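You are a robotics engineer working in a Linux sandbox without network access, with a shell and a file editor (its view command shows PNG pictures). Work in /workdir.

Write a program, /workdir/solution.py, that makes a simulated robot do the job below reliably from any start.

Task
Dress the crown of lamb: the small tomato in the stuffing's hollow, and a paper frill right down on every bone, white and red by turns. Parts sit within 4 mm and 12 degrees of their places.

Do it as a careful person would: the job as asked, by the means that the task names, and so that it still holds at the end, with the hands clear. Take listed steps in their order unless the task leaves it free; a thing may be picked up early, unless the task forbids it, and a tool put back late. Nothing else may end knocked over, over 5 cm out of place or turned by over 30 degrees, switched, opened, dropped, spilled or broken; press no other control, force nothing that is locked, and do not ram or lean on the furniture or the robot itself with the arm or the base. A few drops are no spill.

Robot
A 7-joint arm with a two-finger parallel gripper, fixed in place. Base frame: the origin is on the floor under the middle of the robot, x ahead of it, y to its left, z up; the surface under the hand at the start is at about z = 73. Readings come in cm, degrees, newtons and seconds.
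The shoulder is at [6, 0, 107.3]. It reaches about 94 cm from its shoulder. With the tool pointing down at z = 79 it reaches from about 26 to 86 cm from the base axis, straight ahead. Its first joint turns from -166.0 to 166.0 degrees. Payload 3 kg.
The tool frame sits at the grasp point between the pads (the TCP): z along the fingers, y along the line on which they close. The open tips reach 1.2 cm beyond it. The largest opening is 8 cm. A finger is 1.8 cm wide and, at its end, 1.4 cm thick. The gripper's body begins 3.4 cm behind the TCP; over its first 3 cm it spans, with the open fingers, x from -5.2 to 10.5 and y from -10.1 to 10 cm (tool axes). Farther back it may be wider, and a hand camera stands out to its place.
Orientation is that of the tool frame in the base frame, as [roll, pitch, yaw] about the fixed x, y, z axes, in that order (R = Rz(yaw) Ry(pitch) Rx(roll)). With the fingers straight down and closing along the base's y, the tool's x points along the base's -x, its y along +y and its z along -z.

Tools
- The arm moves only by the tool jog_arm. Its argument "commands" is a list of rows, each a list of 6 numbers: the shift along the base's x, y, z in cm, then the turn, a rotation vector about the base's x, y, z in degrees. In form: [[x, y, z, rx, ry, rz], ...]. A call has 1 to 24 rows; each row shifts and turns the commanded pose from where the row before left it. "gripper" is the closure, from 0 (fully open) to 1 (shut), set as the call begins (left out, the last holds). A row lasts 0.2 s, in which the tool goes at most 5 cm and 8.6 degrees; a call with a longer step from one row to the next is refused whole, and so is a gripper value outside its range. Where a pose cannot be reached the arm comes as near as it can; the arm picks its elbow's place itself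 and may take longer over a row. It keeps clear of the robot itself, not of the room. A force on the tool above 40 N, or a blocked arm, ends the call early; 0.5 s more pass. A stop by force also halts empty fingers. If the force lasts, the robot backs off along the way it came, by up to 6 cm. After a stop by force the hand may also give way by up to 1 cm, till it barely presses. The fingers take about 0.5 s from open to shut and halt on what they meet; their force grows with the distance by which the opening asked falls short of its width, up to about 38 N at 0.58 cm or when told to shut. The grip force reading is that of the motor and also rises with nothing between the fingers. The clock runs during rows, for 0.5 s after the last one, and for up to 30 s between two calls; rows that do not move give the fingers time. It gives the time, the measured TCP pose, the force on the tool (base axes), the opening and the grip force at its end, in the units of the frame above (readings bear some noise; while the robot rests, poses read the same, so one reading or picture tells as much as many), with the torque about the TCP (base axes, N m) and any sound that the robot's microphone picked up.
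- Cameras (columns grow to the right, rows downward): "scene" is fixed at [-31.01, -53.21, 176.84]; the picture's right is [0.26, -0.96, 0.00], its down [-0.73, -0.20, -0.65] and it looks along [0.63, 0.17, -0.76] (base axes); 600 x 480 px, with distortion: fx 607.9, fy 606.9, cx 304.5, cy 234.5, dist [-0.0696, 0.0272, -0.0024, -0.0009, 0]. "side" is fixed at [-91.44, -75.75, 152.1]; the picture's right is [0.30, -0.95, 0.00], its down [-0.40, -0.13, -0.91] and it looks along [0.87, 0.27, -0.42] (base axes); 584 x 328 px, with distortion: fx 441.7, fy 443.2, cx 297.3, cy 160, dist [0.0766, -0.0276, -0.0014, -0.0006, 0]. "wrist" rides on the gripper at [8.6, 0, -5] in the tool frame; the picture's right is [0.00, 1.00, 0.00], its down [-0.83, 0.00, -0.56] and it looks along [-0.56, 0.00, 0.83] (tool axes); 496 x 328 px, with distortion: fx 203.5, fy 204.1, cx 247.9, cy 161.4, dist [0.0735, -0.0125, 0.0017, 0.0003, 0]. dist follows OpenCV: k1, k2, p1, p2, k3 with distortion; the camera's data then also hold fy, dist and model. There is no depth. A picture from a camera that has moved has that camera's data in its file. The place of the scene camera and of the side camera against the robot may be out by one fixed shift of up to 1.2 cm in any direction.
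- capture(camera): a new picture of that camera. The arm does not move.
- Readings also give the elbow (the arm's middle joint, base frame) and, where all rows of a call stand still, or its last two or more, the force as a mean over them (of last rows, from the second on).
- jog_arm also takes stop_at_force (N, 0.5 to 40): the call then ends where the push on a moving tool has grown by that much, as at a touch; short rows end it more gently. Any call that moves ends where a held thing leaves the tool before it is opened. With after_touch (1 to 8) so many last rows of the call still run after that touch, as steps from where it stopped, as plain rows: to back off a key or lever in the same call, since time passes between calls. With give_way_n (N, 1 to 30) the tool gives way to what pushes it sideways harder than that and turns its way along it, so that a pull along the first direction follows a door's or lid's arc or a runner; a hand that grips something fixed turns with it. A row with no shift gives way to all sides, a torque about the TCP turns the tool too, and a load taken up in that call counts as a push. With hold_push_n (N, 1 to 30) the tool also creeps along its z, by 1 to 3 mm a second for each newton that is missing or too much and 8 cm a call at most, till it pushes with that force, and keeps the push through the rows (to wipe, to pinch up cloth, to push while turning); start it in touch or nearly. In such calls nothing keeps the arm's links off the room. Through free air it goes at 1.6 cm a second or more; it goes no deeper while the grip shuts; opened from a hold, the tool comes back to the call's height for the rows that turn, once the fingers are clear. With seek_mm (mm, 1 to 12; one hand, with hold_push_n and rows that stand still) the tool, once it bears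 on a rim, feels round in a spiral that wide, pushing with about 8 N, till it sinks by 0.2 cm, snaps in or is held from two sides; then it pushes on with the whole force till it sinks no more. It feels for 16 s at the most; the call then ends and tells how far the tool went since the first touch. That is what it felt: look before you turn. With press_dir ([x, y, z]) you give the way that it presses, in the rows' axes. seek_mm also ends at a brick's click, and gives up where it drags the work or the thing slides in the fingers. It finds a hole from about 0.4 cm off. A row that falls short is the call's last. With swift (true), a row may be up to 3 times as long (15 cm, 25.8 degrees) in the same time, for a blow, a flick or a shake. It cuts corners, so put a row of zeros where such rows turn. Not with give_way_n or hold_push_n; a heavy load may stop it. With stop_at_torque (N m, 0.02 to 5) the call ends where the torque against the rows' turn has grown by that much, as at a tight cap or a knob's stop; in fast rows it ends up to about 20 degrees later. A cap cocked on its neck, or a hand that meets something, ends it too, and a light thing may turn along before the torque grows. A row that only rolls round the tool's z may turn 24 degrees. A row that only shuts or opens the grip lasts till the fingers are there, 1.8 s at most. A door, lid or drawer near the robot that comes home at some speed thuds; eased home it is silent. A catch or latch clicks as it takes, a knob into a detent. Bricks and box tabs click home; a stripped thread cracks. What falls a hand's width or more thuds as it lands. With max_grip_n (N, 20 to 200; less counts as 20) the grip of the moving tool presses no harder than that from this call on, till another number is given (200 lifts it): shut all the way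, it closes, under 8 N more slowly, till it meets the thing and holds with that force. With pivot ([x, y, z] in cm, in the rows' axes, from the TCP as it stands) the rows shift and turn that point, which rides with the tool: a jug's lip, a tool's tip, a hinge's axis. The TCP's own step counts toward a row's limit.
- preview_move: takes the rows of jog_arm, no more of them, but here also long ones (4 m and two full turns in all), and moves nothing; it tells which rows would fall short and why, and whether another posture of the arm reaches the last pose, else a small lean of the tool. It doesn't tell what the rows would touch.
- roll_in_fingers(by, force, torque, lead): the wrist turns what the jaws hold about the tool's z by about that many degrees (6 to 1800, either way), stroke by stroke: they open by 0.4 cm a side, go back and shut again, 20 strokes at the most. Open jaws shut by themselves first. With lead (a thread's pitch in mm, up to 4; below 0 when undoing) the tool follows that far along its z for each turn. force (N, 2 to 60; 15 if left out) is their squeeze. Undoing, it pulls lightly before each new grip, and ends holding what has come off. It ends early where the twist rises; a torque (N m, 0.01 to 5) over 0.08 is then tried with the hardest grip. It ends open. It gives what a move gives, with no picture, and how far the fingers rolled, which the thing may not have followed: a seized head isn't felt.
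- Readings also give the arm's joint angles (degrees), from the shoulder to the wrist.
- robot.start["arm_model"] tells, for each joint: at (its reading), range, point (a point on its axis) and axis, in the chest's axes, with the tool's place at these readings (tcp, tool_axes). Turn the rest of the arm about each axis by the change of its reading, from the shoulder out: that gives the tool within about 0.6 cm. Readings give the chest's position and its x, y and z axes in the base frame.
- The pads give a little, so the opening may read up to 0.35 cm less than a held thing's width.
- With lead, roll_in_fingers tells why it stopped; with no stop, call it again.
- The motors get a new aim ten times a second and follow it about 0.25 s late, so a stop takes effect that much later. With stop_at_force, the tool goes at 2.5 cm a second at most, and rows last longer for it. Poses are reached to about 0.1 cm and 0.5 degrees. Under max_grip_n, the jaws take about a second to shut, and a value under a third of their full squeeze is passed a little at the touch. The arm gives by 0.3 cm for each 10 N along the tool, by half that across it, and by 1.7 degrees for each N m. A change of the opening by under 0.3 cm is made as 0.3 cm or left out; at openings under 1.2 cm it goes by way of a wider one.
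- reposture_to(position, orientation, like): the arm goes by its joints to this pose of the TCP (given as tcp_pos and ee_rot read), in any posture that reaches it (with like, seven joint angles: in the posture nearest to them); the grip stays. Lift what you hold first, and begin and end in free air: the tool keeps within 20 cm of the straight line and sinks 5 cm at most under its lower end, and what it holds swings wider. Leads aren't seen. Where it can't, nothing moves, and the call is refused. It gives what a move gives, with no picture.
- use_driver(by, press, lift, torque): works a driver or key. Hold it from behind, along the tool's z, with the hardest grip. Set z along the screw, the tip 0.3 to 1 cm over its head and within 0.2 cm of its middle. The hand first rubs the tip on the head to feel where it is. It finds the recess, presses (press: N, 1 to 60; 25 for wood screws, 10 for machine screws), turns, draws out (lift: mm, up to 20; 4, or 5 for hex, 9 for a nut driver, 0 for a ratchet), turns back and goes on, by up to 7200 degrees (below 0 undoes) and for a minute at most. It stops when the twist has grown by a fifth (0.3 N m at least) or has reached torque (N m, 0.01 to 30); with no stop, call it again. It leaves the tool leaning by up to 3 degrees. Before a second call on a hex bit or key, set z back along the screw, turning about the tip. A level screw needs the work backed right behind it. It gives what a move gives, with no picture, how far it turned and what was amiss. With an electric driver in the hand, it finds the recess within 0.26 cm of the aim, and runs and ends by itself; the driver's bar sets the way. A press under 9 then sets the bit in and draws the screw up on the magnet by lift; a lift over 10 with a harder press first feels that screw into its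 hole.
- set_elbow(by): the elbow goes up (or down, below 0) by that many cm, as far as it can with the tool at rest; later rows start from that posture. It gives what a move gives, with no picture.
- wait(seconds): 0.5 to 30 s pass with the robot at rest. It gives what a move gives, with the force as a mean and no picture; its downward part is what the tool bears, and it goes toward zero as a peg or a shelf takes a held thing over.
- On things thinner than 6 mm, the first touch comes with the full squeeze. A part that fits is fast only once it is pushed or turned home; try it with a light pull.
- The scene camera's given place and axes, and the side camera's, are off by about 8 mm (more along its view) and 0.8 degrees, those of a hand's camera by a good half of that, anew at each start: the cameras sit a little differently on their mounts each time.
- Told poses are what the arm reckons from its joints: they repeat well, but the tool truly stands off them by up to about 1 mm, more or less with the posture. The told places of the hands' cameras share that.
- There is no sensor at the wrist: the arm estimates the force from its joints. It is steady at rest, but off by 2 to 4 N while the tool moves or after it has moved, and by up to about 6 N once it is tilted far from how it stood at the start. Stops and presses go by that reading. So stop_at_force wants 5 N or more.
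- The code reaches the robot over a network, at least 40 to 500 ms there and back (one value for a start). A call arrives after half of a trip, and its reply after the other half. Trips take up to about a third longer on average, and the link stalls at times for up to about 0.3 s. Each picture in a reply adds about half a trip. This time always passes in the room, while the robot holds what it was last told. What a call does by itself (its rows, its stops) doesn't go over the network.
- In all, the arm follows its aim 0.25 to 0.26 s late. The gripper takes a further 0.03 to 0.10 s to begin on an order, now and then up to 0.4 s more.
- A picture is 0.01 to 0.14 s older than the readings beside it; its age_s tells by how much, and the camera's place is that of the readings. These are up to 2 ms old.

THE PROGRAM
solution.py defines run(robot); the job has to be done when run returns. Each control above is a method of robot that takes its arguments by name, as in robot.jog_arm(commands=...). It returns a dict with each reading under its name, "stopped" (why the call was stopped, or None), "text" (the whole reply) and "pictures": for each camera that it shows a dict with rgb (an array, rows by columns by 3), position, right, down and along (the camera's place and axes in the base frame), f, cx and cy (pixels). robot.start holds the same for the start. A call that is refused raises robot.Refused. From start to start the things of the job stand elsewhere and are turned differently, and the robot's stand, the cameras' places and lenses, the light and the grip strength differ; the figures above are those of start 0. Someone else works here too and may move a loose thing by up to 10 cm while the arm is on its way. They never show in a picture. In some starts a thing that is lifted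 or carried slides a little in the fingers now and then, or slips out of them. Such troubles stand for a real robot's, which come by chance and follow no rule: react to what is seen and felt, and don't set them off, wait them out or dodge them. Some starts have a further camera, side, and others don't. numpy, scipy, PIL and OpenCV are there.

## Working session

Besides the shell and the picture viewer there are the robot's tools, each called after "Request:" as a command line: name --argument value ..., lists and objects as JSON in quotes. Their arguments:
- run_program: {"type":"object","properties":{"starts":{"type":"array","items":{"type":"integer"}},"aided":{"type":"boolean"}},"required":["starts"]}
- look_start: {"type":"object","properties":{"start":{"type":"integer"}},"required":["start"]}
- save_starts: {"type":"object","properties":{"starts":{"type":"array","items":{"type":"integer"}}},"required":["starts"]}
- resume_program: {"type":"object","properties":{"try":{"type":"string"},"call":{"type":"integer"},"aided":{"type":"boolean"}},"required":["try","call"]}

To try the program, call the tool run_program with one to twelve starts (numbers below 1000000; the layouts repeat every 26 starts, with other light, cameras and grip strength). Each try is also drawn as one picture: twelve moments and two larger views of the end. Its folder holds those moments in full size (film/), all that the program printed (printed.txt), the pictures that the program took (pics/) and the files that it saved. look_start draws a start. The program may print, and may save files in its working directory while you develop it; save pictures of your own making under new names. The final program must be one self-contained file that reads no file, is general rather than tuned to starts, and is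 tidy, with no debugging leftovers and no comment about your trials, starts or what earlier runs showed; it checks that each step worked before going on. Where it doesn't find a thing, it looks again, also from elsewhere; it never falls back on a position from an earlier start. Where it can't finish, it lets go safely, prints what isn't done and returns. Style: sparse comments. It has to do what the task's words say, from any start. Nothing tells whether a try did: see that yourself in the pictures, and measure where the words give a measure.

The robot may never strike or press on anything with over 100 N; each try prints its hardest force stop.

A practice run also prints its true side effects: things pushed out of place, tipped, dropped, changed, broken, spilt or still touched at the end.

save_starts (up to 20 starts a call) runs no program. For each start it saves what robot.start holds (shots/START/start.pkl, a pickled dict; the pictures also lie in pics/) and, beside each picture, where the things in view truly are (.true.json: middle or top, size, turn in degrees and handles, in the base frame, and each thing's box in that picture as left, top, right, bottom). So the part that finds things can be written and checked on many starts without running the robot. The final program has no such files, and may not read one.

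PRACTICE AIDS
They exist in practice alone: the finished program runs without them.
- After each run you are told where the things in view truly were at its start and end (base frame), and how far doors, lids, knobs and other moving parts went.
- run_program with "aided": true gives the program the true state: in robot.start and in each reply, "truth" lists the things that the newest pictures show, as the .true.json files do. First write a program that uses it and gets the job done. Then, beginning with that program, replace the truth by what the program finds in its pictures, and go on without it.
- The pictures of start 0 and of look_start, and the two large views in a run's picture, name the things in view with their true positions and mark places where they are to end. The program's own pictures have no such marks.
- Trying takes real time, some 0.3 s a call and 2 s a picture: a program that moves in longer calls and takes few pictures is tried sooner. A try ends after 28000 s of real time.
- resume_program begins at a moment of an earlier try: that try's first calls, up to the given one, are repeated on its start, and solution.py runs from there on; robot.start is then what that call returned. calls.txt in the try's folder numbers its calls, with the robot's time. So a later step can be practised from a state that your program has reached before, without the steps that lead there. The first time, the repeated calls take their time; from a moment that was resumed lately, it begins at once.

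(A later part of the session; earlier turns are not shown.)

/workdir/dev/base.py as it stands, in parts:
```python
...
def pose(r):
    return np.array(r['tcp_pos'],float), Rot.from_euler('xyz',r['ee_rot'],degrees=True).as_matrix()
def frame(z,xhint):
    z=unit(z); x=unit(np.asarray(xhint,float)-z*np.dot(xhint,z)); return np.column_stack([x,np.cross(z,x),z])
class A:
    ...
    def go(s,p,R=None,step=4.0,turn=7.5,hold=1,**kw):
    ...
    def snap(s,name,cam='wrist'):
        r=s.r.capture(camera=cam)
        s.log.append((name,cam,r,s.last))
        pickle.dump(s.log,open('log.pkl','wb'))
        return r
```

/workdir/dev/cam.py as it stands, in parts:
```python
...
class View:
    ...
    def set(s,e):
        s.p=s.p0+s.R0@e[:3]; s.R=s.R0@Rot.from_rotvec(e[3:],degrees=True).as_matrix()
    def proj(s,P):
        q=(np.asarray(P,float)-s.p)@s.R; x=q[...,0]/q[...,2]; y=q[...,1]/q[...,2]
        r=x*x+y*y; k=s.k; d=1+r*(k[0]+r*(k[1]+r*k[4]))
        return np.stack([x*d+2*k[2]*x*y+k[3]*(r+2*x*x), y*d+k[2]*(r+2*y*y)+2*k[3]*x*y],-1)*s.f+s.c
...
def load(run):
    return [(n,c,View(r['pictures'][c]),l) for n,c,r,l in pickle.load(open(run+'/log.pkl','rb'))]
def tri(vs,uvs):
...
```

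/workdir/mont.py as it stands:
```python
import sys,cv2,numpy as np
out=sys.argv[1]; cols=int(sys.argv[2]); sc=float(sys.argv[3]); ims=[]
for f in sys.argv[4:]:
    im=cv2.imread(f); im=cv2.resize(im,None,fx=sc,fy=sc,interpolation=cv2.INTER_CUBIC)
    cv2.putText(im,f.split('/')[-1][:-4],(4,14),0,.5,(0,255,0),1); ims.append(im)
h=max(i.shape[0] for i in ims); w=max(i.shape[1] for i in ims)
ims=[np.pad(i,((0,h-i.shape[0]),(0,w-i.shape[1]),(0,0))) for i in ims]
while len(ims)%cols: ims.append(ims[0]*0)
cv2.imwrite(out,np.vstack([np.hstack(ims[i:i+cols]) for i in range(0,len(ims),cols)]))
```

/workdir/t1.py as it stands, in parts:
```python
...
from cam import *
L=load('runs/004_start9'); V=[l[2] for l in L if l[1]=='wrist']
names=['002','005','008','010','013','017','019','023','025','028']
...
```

View /workdir/v/a.png

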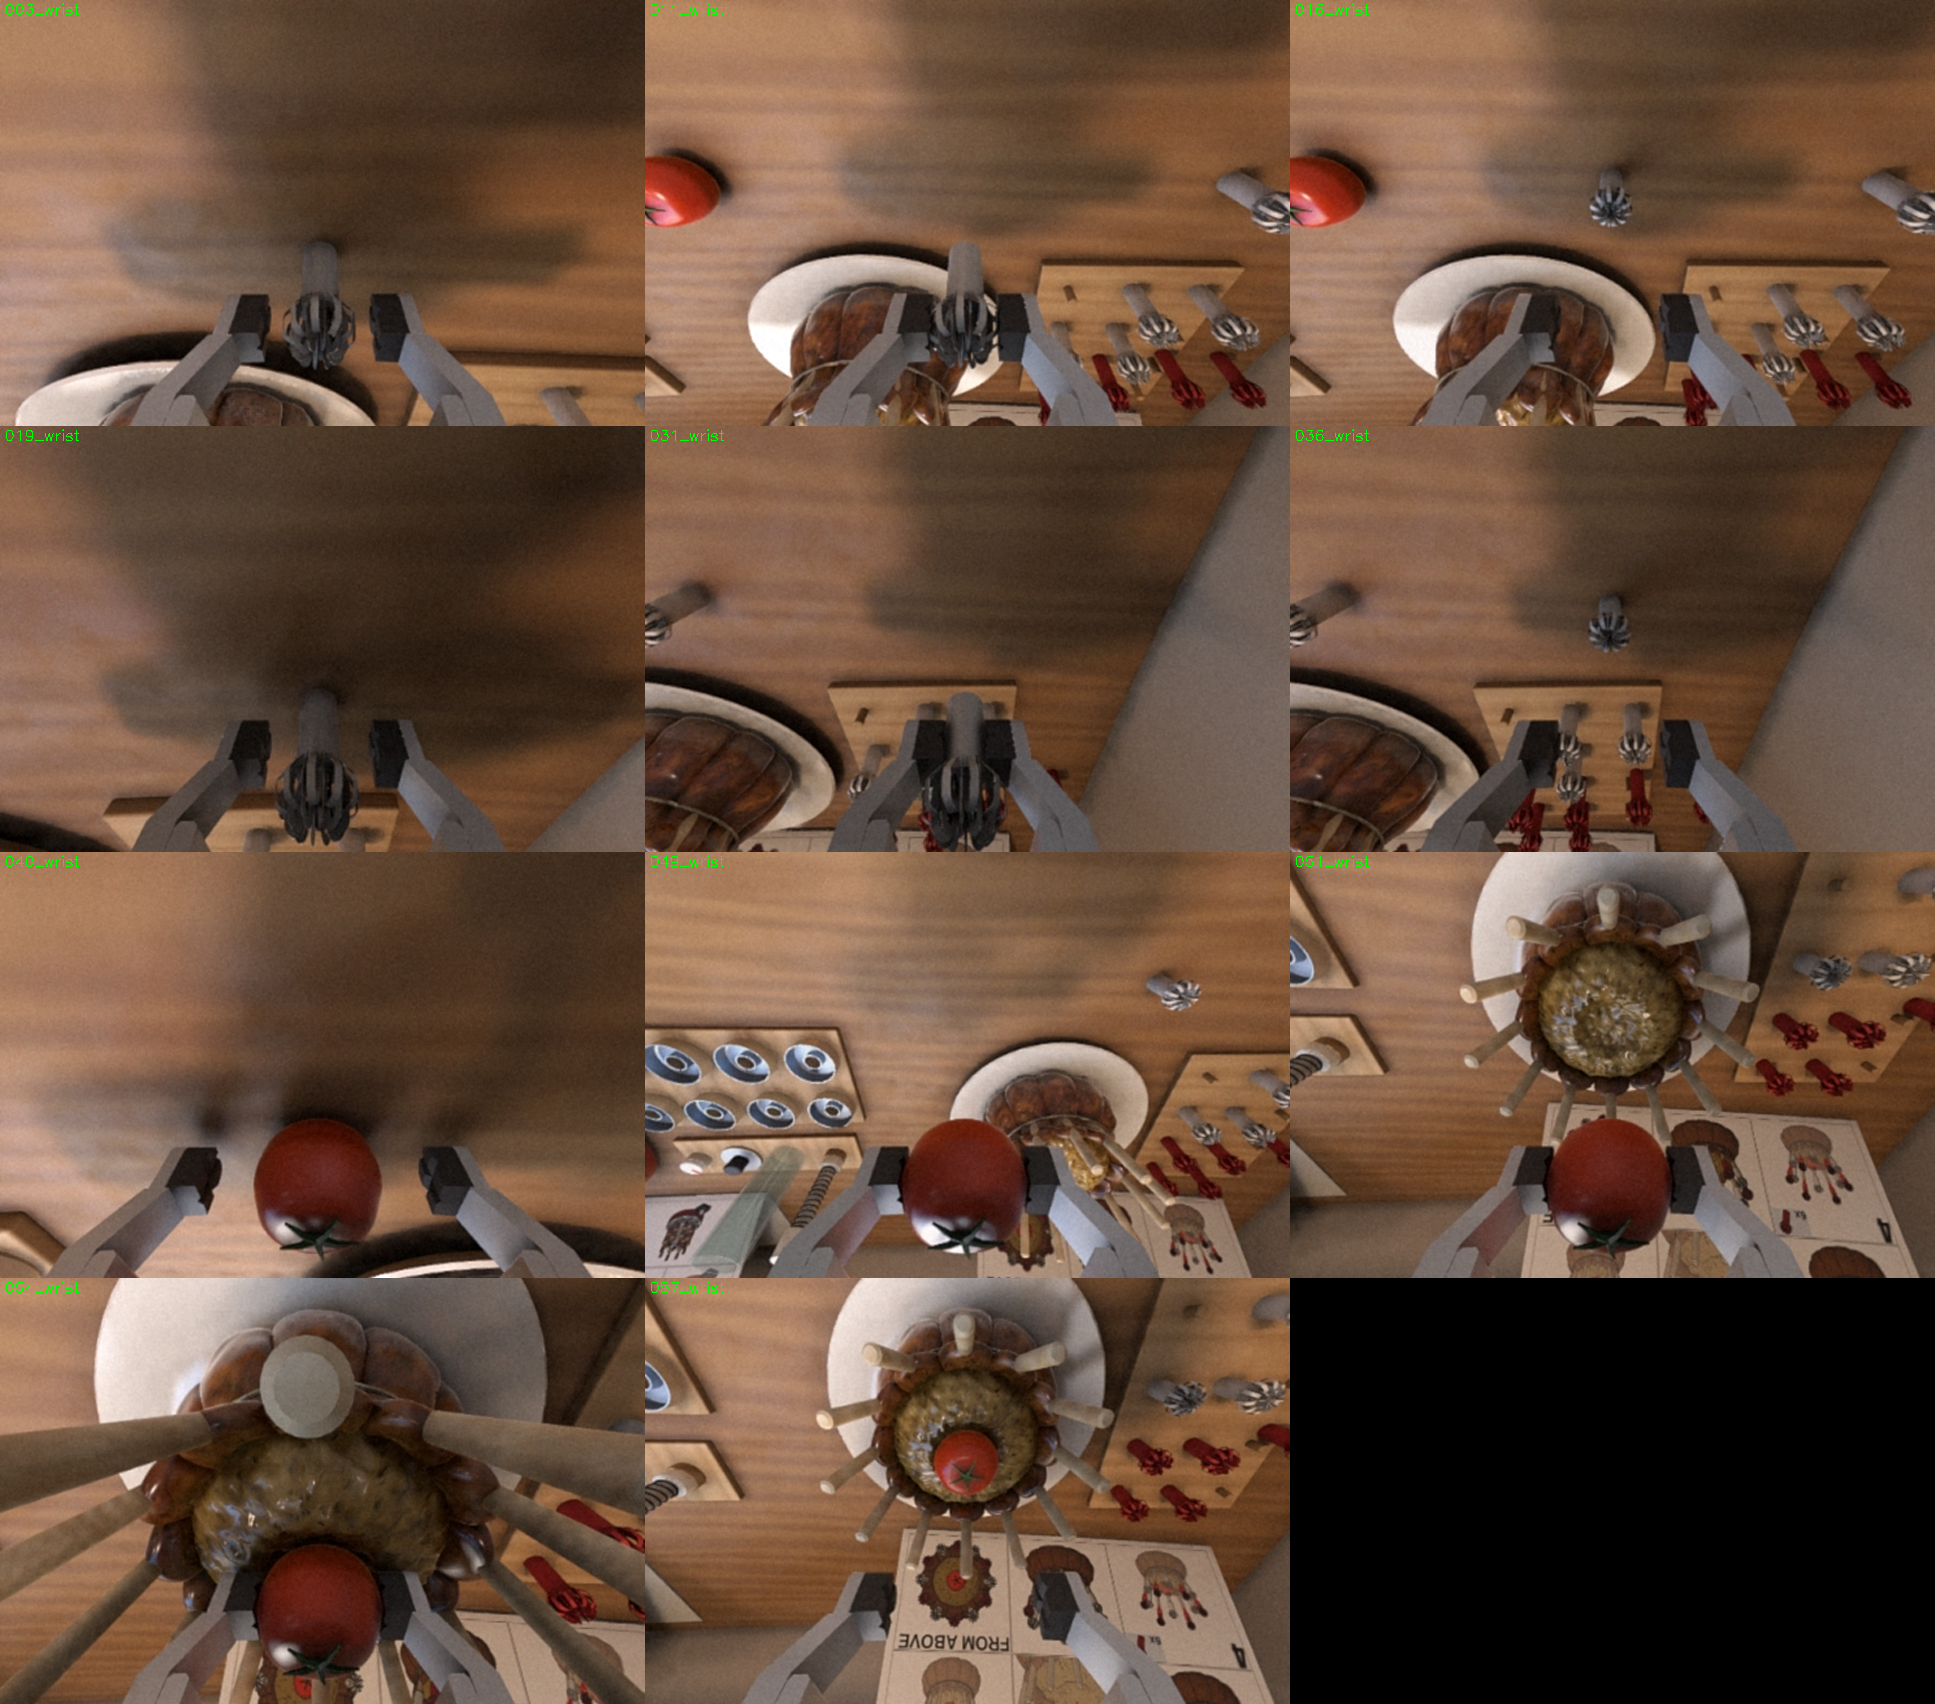

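```bash
cd /workdir; cat dev/base.py > solution.py; cat >> solution.py <<'E'
def near(r,p):
    T=[t for t in r['truth']]
    return min(T,key=lambda t:np.linalg.norm(np.array(t['centre'])-p))
def run(robot):
    a=A(robot)
    D=frame([0,0,-1],[-1,0,0])
    def grip(g,**k):
        r=robot.jog_arm(commands=[[0]*6]*3,gripper=1-g/8,**k); a.last=r
        print('  ask',g,'gap',r['finger_gap'],'f',r['grasp_force'],r['stopped'],r['t'])
    C=np.array([64.6,-2.9,0])
    fr=[[45.5,5.5,73],[46,24.2,73],[56.3,26,74],[56.4,20.4,74],[62.2,20.5,74],[62.2,14.9,74]]
    tests=[(180,0,0),(120,.15,0),(240,0,.2),(60,-.3,0),(300,0,.35),(0,0,0)]
    for f,(az,dr,dt) in zip(fr,tests):
        f=np.array(f)+[.07,.07,0]
        a.go([f[0],f[1],95],D,gripper=.5); a.go(f+[0,0,4.0]); grip(2.2)
        a.go([f[0],f[1],95])
        ph=np.radians(az); rad=np.array([np.cos(ph),np.sin(ph),0]); tg=np.array([-rad[1],rad[0],0]); l=np.radians(16)
        ax=rad*np.sin(l)+np.array([0,0,np.cos(l)]); tip=C+8.28*rad+[0,0,87.3]+dr*np.cross(tg,ax)+dt*tg
        x=tg if tg@[-1,-.2,0]>0 else -tg
        a.go(tip+ax*7,frame(-ax,x)); a.go(tip+ax*4.5); r=a.snap('pre%d'%az); print(near(r,tip+3*ax))
        a.go(tip+ax*-1,step=.4,stop_at_force=5); r=a.snap('in%d'%az); print('DEPTH',4-(a.p-tip)@ax, near(r,tip))
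        grip(4); a.go(tip+ax*7); r=a.snap('after%d'%az); t=near(r,tip); print(t)
        c=np.array(t['centre'])-[64.5,-3,0]; print('RESULT',az,dr,dt,'r',np.hypot(*c[:2]).round(2),'az',np.degrees(np.arctan2(c[1],c[0])).round(1),'z',c[2],'tilt',t['tilt'])
    a.go([60,-3,98],D); a.snap('end'); a.snap('s','scene')
E
```

```text
(no output)
```

Request:
run_program --starts '[9]' --aided true

```text
start 9: the program ran to its end; ended at 123 s after 75 calls; force stops 1, the hardest at 40 N; side effects: none; picture: runs/006_start9/film.png
truly, at the start (base frame, cm): paper frill middle [56.3, 26.0, 76.4], turned 90.0 degrees; paper frill middle [66.6, 26.9, 76.4], turned 24.0 degrees; paper frill middle [56.4, 20.4, 76.4], turned 90.0 degrees; paper frill middle [68.0, 20.5, 76.4], turned 90.0 degrees; paper frill middle [45.5, 5.5, 75.4], turned 60.0 degrees; paper frill middle [68.0, 14.9, 76.4], turned 90.0 degrees; paper frill middle [46.0, 24.2, 75.4], turned 97.0 degrees; paper frill middle [68.4, 34.1, 75.4], turned -76.0 degrees; paper frill middle [62.2, 20.5, 76.4], turned 90.0 degrees; paper frill middle [73.8, 20.6, 76.4], turned 90.0 degrees; paper frill middle [62.2, 14.9, 76.4], turned 90.0 degrees; paper frill middle [73.8, 15.0, 76.4], turned 90.0 degrees; small tomato middle [45.6, -13.6, 74.8], turned 80.0 degrees; lamb crown roast middle [64.5, -3.0, 80.5], turned -90.0 degrees
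truly, at the end (base frame, cm): paper frill middle [60.5, -10.3, 86.7], turned 61.0 degrees; paper frill middle [66.6, 26.9, 76.4], turned 24.0 degrees; paper frill middle [68.5, 4.2, 86.7], turned 48.0 degrees; paper frill middle [68.0, 20.5, 76.4], turned 90.0 degrees; paper frill middle [56.2, -3.2, 86.7], turned 149.0 degrees; paper frill middle [68.0, 14.9, 76.4], turned 90.0 degrees; paper frill middle [60.1, 3.9, 86.7], turned 144.0 degrees; paper frill middle [68.4, 34.1, 75.4], turned -76.0 degrees; paper frill middle [68.8, -10.1, 86.7], turned 120.0 degrees; paper frill middle [73.8, 20.6, 76.4], turned 90.0 degrees; paper frill middle [62.2, 14.9, 76.4], turned 90.0 degrees; paper frill middle [73.8, 15.0, 76.4], turned 90.0 degrees; small tomato middle [45.6, -13.6, 74.8], turned 80.0 degrees; lamb crown roast middle [64.4, -3.1, 80.5], turned -89.0 degrees; serving platter middle [64.5, -3.0, 74.0], turned 90.0 degrees; frill board middle [65.1, 20.5, 74.3], turned -90.0 degrees
 95.  ] err [ 0.03  0.02 -0.01] [ 0.   0.1 -0.1] None q [12.2, 14.3, 2.8, 118.8, -0.9, 47.0, 15.6] F [-2.6, -0.8, 1.2] gap 3.95 0.0 t 100.5 []
go [62.27 14.97 78.  ] err [0.15 0.1  5.73] [ 0.   0.2 -0.1] stopped in row 5: the force on the tool passed its limit at 40 N (the readings are from after the stop); the commanded pose is now the measured one q [12.5, 26.7, 2.4, 119.8, -1.8, 33.8, 16.2] F [0.3, -1.4, 1.6] gap 3.95 0.0 t 102.2 []
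t: 102.2
tcp_pos: [62.42, 15.07, 83.73]
ee_rot: [180.0, -0.2, 179.9]
ft_force: [0.3, -1.4, 1.6]
ft_torque: [0.27, 0.18, 0.1]
finger_gap: 3.95
grasp_force: 0.0
joint angles: [12.5, 26.7, 2.4, 119.8, -1.8, 33.8, 16.2]
elbow: [27.0, 5.01, 131.8]
joints allow a turn about the tool's z of: [140.0, -260.0]
chest position: [-0.01, -0.0, 107.31]
chest axes: [[1.0, 0.0, 0.0001], [0.0, 1.0, 0.0], [-0.0001, 0.0, 1.0]]
stops so far: 1, the hardest at 40 N
stopped in row 5: the force on the tool passed its limit at 40 N (the readings are from after the stop); the commanded pose is now the measured one
  ask 2.2 gap 2.15 f 0.1 None 103.8
go [62.27 14.97 95.  ] err [0.   0.07 0.15] [ 0.1 -0.1 -0. ] None q [12.0, 14.1, 3.0, 118.7, -0.8, 47.2, 15.5] F [-2.0, -2.0, 2.3] gap 2.15 0.2 t 105.5 []
go [74.81 -2.9  94.03] err [-0.05  0.13  0.14] [0.2 0.1 0.2] None q [-8.8, 43.7, 9.9, 70.7, -6.9, 82.3, -89.0] F [-1.2, -1.7, 1.0] gap 2.15 0.1 t 109.0 []
go [74.12 -2.9  91.63] err [-0.1   0.17  0.15] [0.2 0.1 0.1] None q [-9.1, 43.4, 9.8, 74.9, -7.0, 78.5, -88.7] F [-1.6, -2.7, 1.4] gap 2.15 0.0 t 110.3 []
{'name': 'paper frill', 'centre': [68.8, -10.1, 86.7], 'size': [2.6, 2.6, 4.8], 'yaw': 120.0, 'tilt': 16, 'foot_top_z': [84.0, 89.4]}
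go [72.6  -2.9  86.34] err [-0.11  0.12  0.1 ] [0.2 0.1 0.1] None q [-9.6, 44.2, 9.6, 81.7, -7.5, 70.9, -88.4] F [-0.5, -1.8, 1.2] gap 2.15 0.0 t 114.6 []
DEPTH 4.999999999999999 {'name': 'paper frill', 'centre': [68.8, -10.1, 86.7], 'size': [2.6, 2.6, 4.8], 'yaw': 120.0, 'tilt': 16, 'foot_top_z': [84.0, 89.4]}
  ask 4 gap 3.95 f 0.1 None 116.7
go [74.81 -2.9  94.03] err [-0.08  0.16  0.18] [0.2 0.1 0.1] None q [-8.9, 43.6, 10.0, 70.9, -7.0, 82.2, -88.9] F [0.6, -0.6, 0.9] gap 3.95 0.1 t 118.2 []
{'name': 'paper frill', 'centre': [68.8, -10.1, 86.7], 'size': [2.6, 2.6, 4.8], 'yaw': 120.0, 'tilt': 16, 'foot_top_z': [84.0, 89.4]}
RESULT 0 0 0 r 8.3 az -58.8 z 86.7 tilt 16
go [60. -3. 98.] err [-0.07  0.1   0.22] [-0.3 -0.1  0.4] None q [-3.3, 4.8, 0.3, 126.6, -0.4, 48.5, -3.1] F [0.1, -1.4, 1.0] gap 3.95 0.0 t 122.3 []
```

```bash
cd /workdir; grep -E "DEPTH|RESULT|stopped in|ask 2.2" runs/006_start9/printed.txt | cut -c1-220; P=runs/006_start9/pics;  python3 mont.py v/a.png 3 1.3 $(ls $P/*wrist.png | tail -n +2 | head -12)
```

```text
  ask 2.2 gap 2.42 f 11.9 None 5.6
go [56.6  -2.9  86.34] err [-0.56  0.03  1.93] [ 0.3 -0.1  0.1] stopped in row 11: the force on the tool changed by as much as was asked; the commanded pose now lies on the row's line, as far along as the tool got q [16.
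stopped in row 11: the force on the tool changed by as much as was asked; the commanded pose now lies on the row's line, as far along as the tool got
DEPTH 2.9903976953110734 {'name': 'paper frill', 'centre': [56.4, -3.0, 86.8], 'size': [2.6, 2.6, 4.8], 'yaw': 149.0, 'tilt': 16, 'foot_top_z': [84.1, 89.6]}
RESULT 180 0 0 r 8.1 az 180.0 z 86.7 tilt 16
  ask 2.2 gap 2.4 f 11.6 None 27.3
go [60.53  4.16 86.3 ] err [-0.2   0.51  1.85] [-0.24  0.21 -0.1 ] stopped in row 11: the force on the tool changed by as much as was asked; the commanded pose now lies on the row's line, as far along as the tool got q [
stopped in row 11: the force on the tool changed by as much as was asked; the commanded pose now lies on the row's line, as far along as the tool got
DEPTH 3.0696923405108314 {'name': 'paper frill', 'centre': [60.3, 4.2, 86.7], 'size': [2.6, 2.6, 4.8], 'yaw': 128.0, 'tilt': 16, 'foot_top_z': [84.0, 89.4]}
RESULT 120 0.15 0 r 8.34 az 120.3 z 86.7 tilt 16
  ask 2.2 gap 2.42 f 11.3 None 46.8
go [60.77 -9.93 86.34] err [-0.36 -0.59  2.13] [ 0.14  0.04 -0.3 ] stopped in row 10: the force on the tool changed by as much as was asked; the commanded pose now lies on the row's line, as far along as the tool got q [
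stopped in row 10: the force on the tool changed by as much as was asked; the commanded pose now lies on the row's line, as far along as the tool got
DEPTH 2.7611786444247786 {'name': 'paper frill', 'centre': [60.5, -10.1, 86.9], 'size': [2.6, 2.6, 4.8], 'yaw': 60.0, 'tilt': 16, 'foot_top_z': [84.2, 89.7]}
RESULT 240 0 0.2 r 8.24 az -119.1 z 86.7 tilt 16
  ask 2.2 gap 2.42 f 11.5 None 67.3
go [68.46  3.78 86.42] err [0.67 1.22 4.56] [ 0.04 -0.14  0.4 ] stopped in row 4: the force on the tool changed by as much as was asked; the commanded pose now lies on the row's line, as far along as the tool got q [14.8
stopped in row 4: the force on the tool changed by as much as was asked; the commanded pose now lies on the row's line, as far along as the tool got
DEPTH 0.2347149304672409 {'name': 'paper frill', 'centre': [68.9, 4.6, 89.4], 'size': [2.6, 2.6, 4.8], 'yaw': 61.0, 'tilt': 14, 'foot_top_z': [86.7, 92.1]}
RESULT 60 -0.3 0 r 8.25 az 59.4 z 86.7 tilt 16
  ask 2.2 gap 2.42 f 11.9 None 84.5
go [68.91 -9.66 86.34] err [ 0.25 -0.66  2.39] [-0.26 -0.15  0.1 ] stopped in row 10: the force on the tool changed by as much as was asked; the commanded pose now lies on the row's line, as far along as the tool got q [
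stopped in row 10: the force on the tool changed by as much as was asked; the commanded pose now lies on the row's line, as far along as the tool got
DEPTH 2.5079994831285637 {'name': 'paper frill', 'centre': [68.8, -10.1, 87.2], 'size': [2.6, 2.6, 4.8], 'yaw': 121.0, 'tilt': 17, 'foot_top_z': [84.4, 89.9]}
RESULT 300 0 0.35 r 8.3 az -58.8 z 86.7 tilt 16
go [62.27 14.97 78.  ] err [0.15 0.1  5.73] [ 0.   0.2 -0.1] stopped in row 5: the force on the tool passed its limit at 40 N (the readings are from after the stop); the commanded pose is now the measured one q [12.5, 26
stopped in row 5: the force on the tool passed its limit at 40 N (the readings are from after the stop); the commanded pose is now the measured one
  ask 2.2 gap 2.15 f 0.1 None 103.8
DEPTH 4.999999999999999 {'name': 'paper frill', 'centre': [68.8, -10.1, 86.7], 'size': [2.6, 2.6, 4.8], 'yaw': 120.0, 'tilt': 16, 'foot_top_z': [84.0, 89.4]}
RESULT 0 0 0 r 8.3 az -58.8 z 86.7 tilt 16
```

View /workdir/v/a.png

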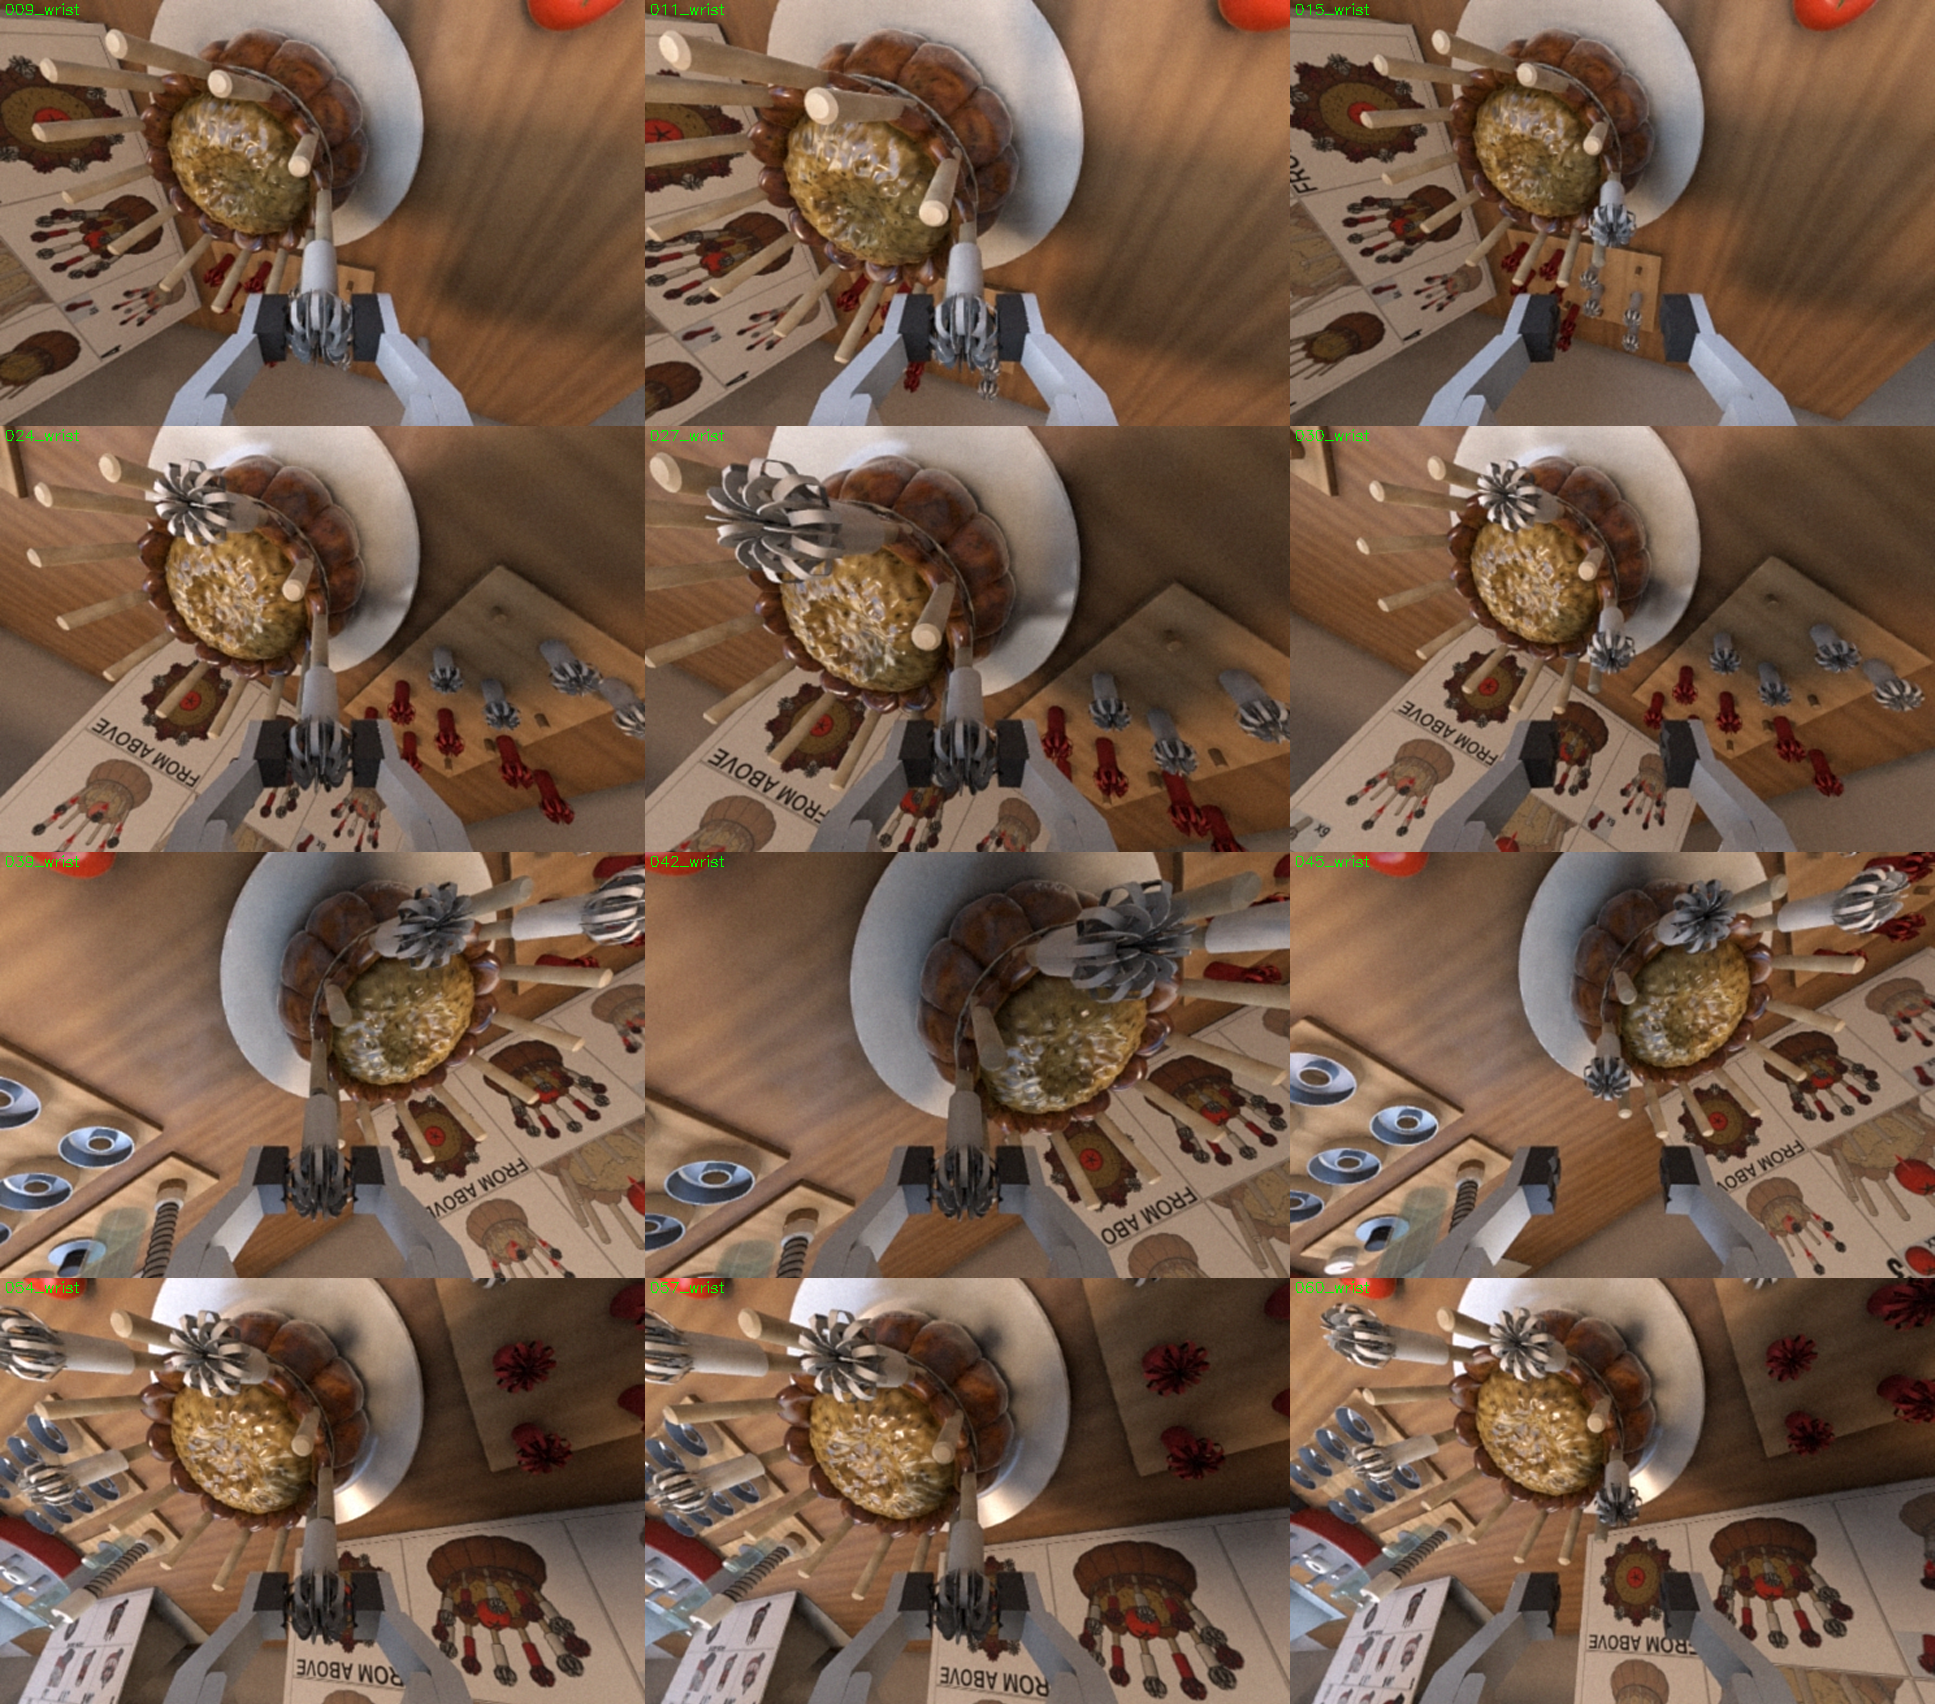

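```bash
cd /workdir; cat > t2.py <<'E'
import sys; sys.path.insert(0,'dev')
from cam import *
L=load('runs/004_start9'); V=[l[2] for l in L if l[1]=='wrist']
e=np.array([.2,.09,-.75,.19,-.29,.29])
for v in V: v.set(e)
def ortho(v,x0,x1,y0,y1,res,z=73):
    X,Y=np.meshgrid(np.arange(x1,x0,-res),np.arange(y1,y0,-res),indexing='ij')
    P=np.stack([X,Y,0*X+z],-1); uv=v.proj(P).astype('f4'); q=(P-v.p)@v.R; uv[(q[...,2]<=0)|(np.hypot(q[...,0],q[...,1])>1.7*q[...,2])]=-9
    im=cv2.remap(v.rgb[:,:,::-1].copy(),uv[...,0],uv[...,1],cv2.INTER_LINEAR)
    for x in range(int(x0),int(x1),10): cv2.line(im,(0,int((x1-x)/res)),(9999,int((x1-x)/res)),(0,120,0),1); cv2.putText(im,str(x),(0,int((x1-x)/res)),0,.4,(0,255,0))
    for y in range(int(y0),int(y1),10): cv2.line(im,(int((y1-y)/res),0),(int((y1-y)/res),9999),(0,120,0),1); cv2.putText(im,str(y),(int((y1-y)/res),10),0,.4,(0,255,0))
    return im
ims=[ortho(V[i],20,120,-50,60,.13) for i in (0,7,8,6)]
cv2.imwrite('v/a.png',np.vstack([np.hstack(ims[:2]),np.hstack(ims[2:])]))
import json
for r in ['004_start9','005_start9']:
  for n,c,rr,l in pickle.load(open('runs/'+r+'/log.pkl','rb')):
    for t in rr['truth']:
        if t['name'] not in('paper frill','small tomato','drip cup','lamb crown roast','serving platter','frill board'): print(t)
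E
python3 t2.py | sort | uniq
```

```text
{'name': 'crown roast leaflet', 'centre': [91.6, 8.6, 86.3], 'size': [42.0, 19.3, 26.5], 'yaw': -94.0, 'tilt': 0, 'foot_top_z': [73.0, 99.5]}
```

View /workdir/v/a.png

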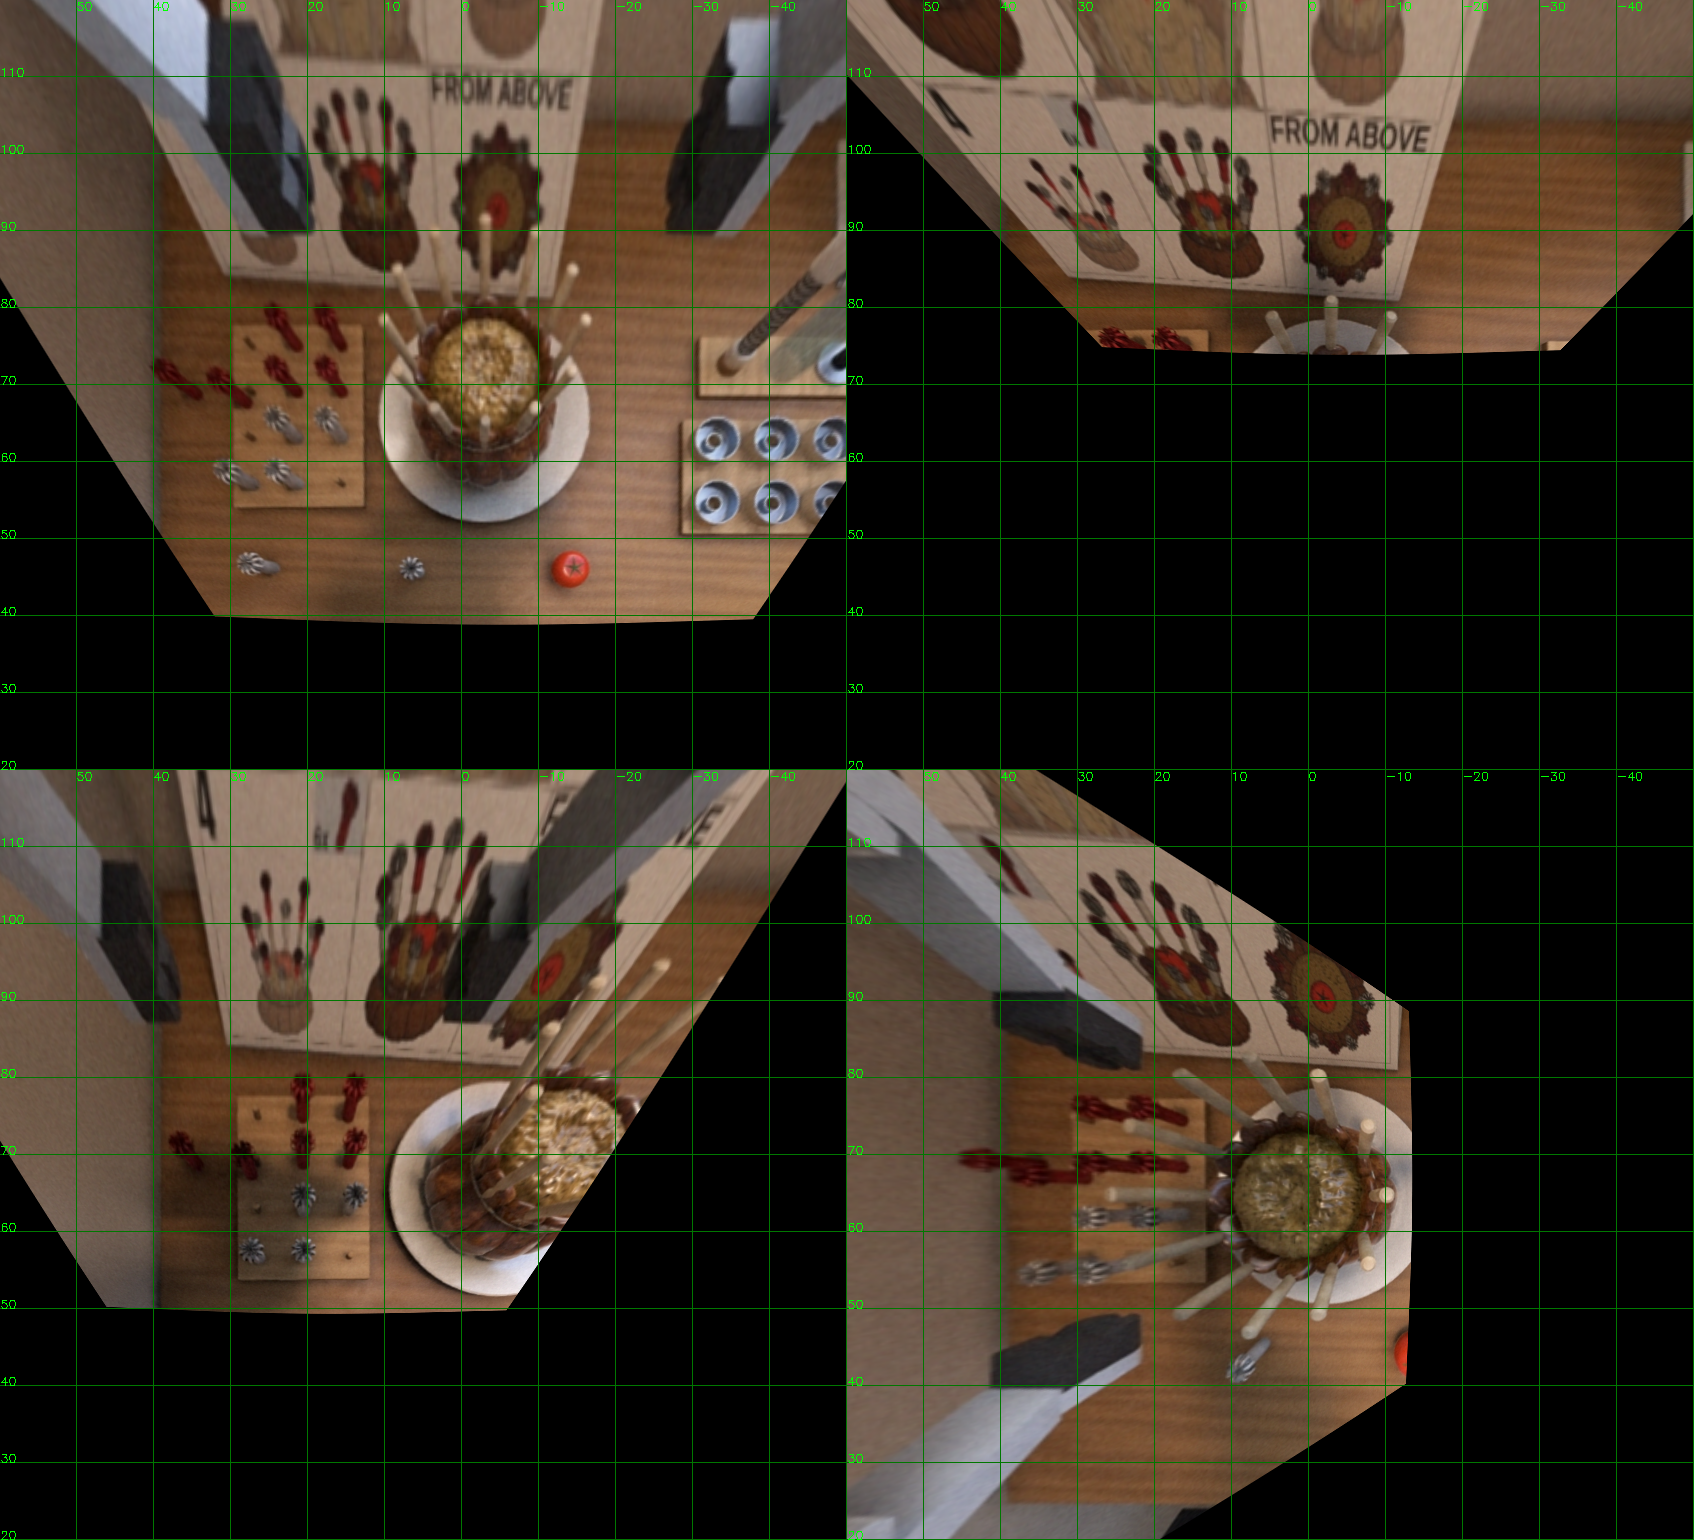

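```bash
cd /workdir; cat > t3.py <<'E'
import sys; sys.path.insert(0,'dev')
from cam import *
from base import pose
ims=[]
for s in [9,13,12,8,14,23,18,22,21,1,16,2]:
    d=pickle.load(open(f'shots/{s}/start.pkl','rb')); v=View(d['pictures']['scene']); p,R=pose(d)
    c=v.proj(p+R@[0,0,-12]); sc=np.linalg.norm(p-v.p)/607; w=int(21/sc)
    k=480/(2*w); M=np.array([[k,0,240-k*c[0]],[0,k,240-k*c[1]]])
    im=cv2.warpAffine(v.rgb[:,:,::-1],M,(480,480),flags=cv2.INTER_CUBIC)
    def box(lo,hi,col):
        C=np.array([[x,y,z] for x in(lo[0],hi[0]) for y in(lo[1],hi[1]) for z in(lo[2],hi[2])])
        u=v.proj(C@R.T+p)@M[:,:2].T+M[:,2]
        for i in range(8):
            for j in(1,2,4):
                if i<i^j: cv2.line(im,tuple(u[i].astype(int)),tuple(u[i^j].astype(int)),col,1)
    box([-3.2,-10.2,-10.3],[3.2,10.2,-3.4],(0,255,0)); box([6.7,-2,-7],[10.5,2,-3.4],(0,0,255)); box([-5.2,-2,-9],[-3,2,-4],(255,0,0)); box([-.9,4,-1],[.9,5.4,1.2],(0,255,255));box([-.9,-5.4,-1],[.9,-4,1.2],(0,255,255))
    cv2.putText(im,str(s),(5,25),0,1,(0,255,0),2); ims.append(im)
cv2.imwrite('v/a.png',np.vstack([np.hstack(ims[i:i+4]) for i in(0,4,8)]))
E
python3 t3.py
```

```text
(no output)
```

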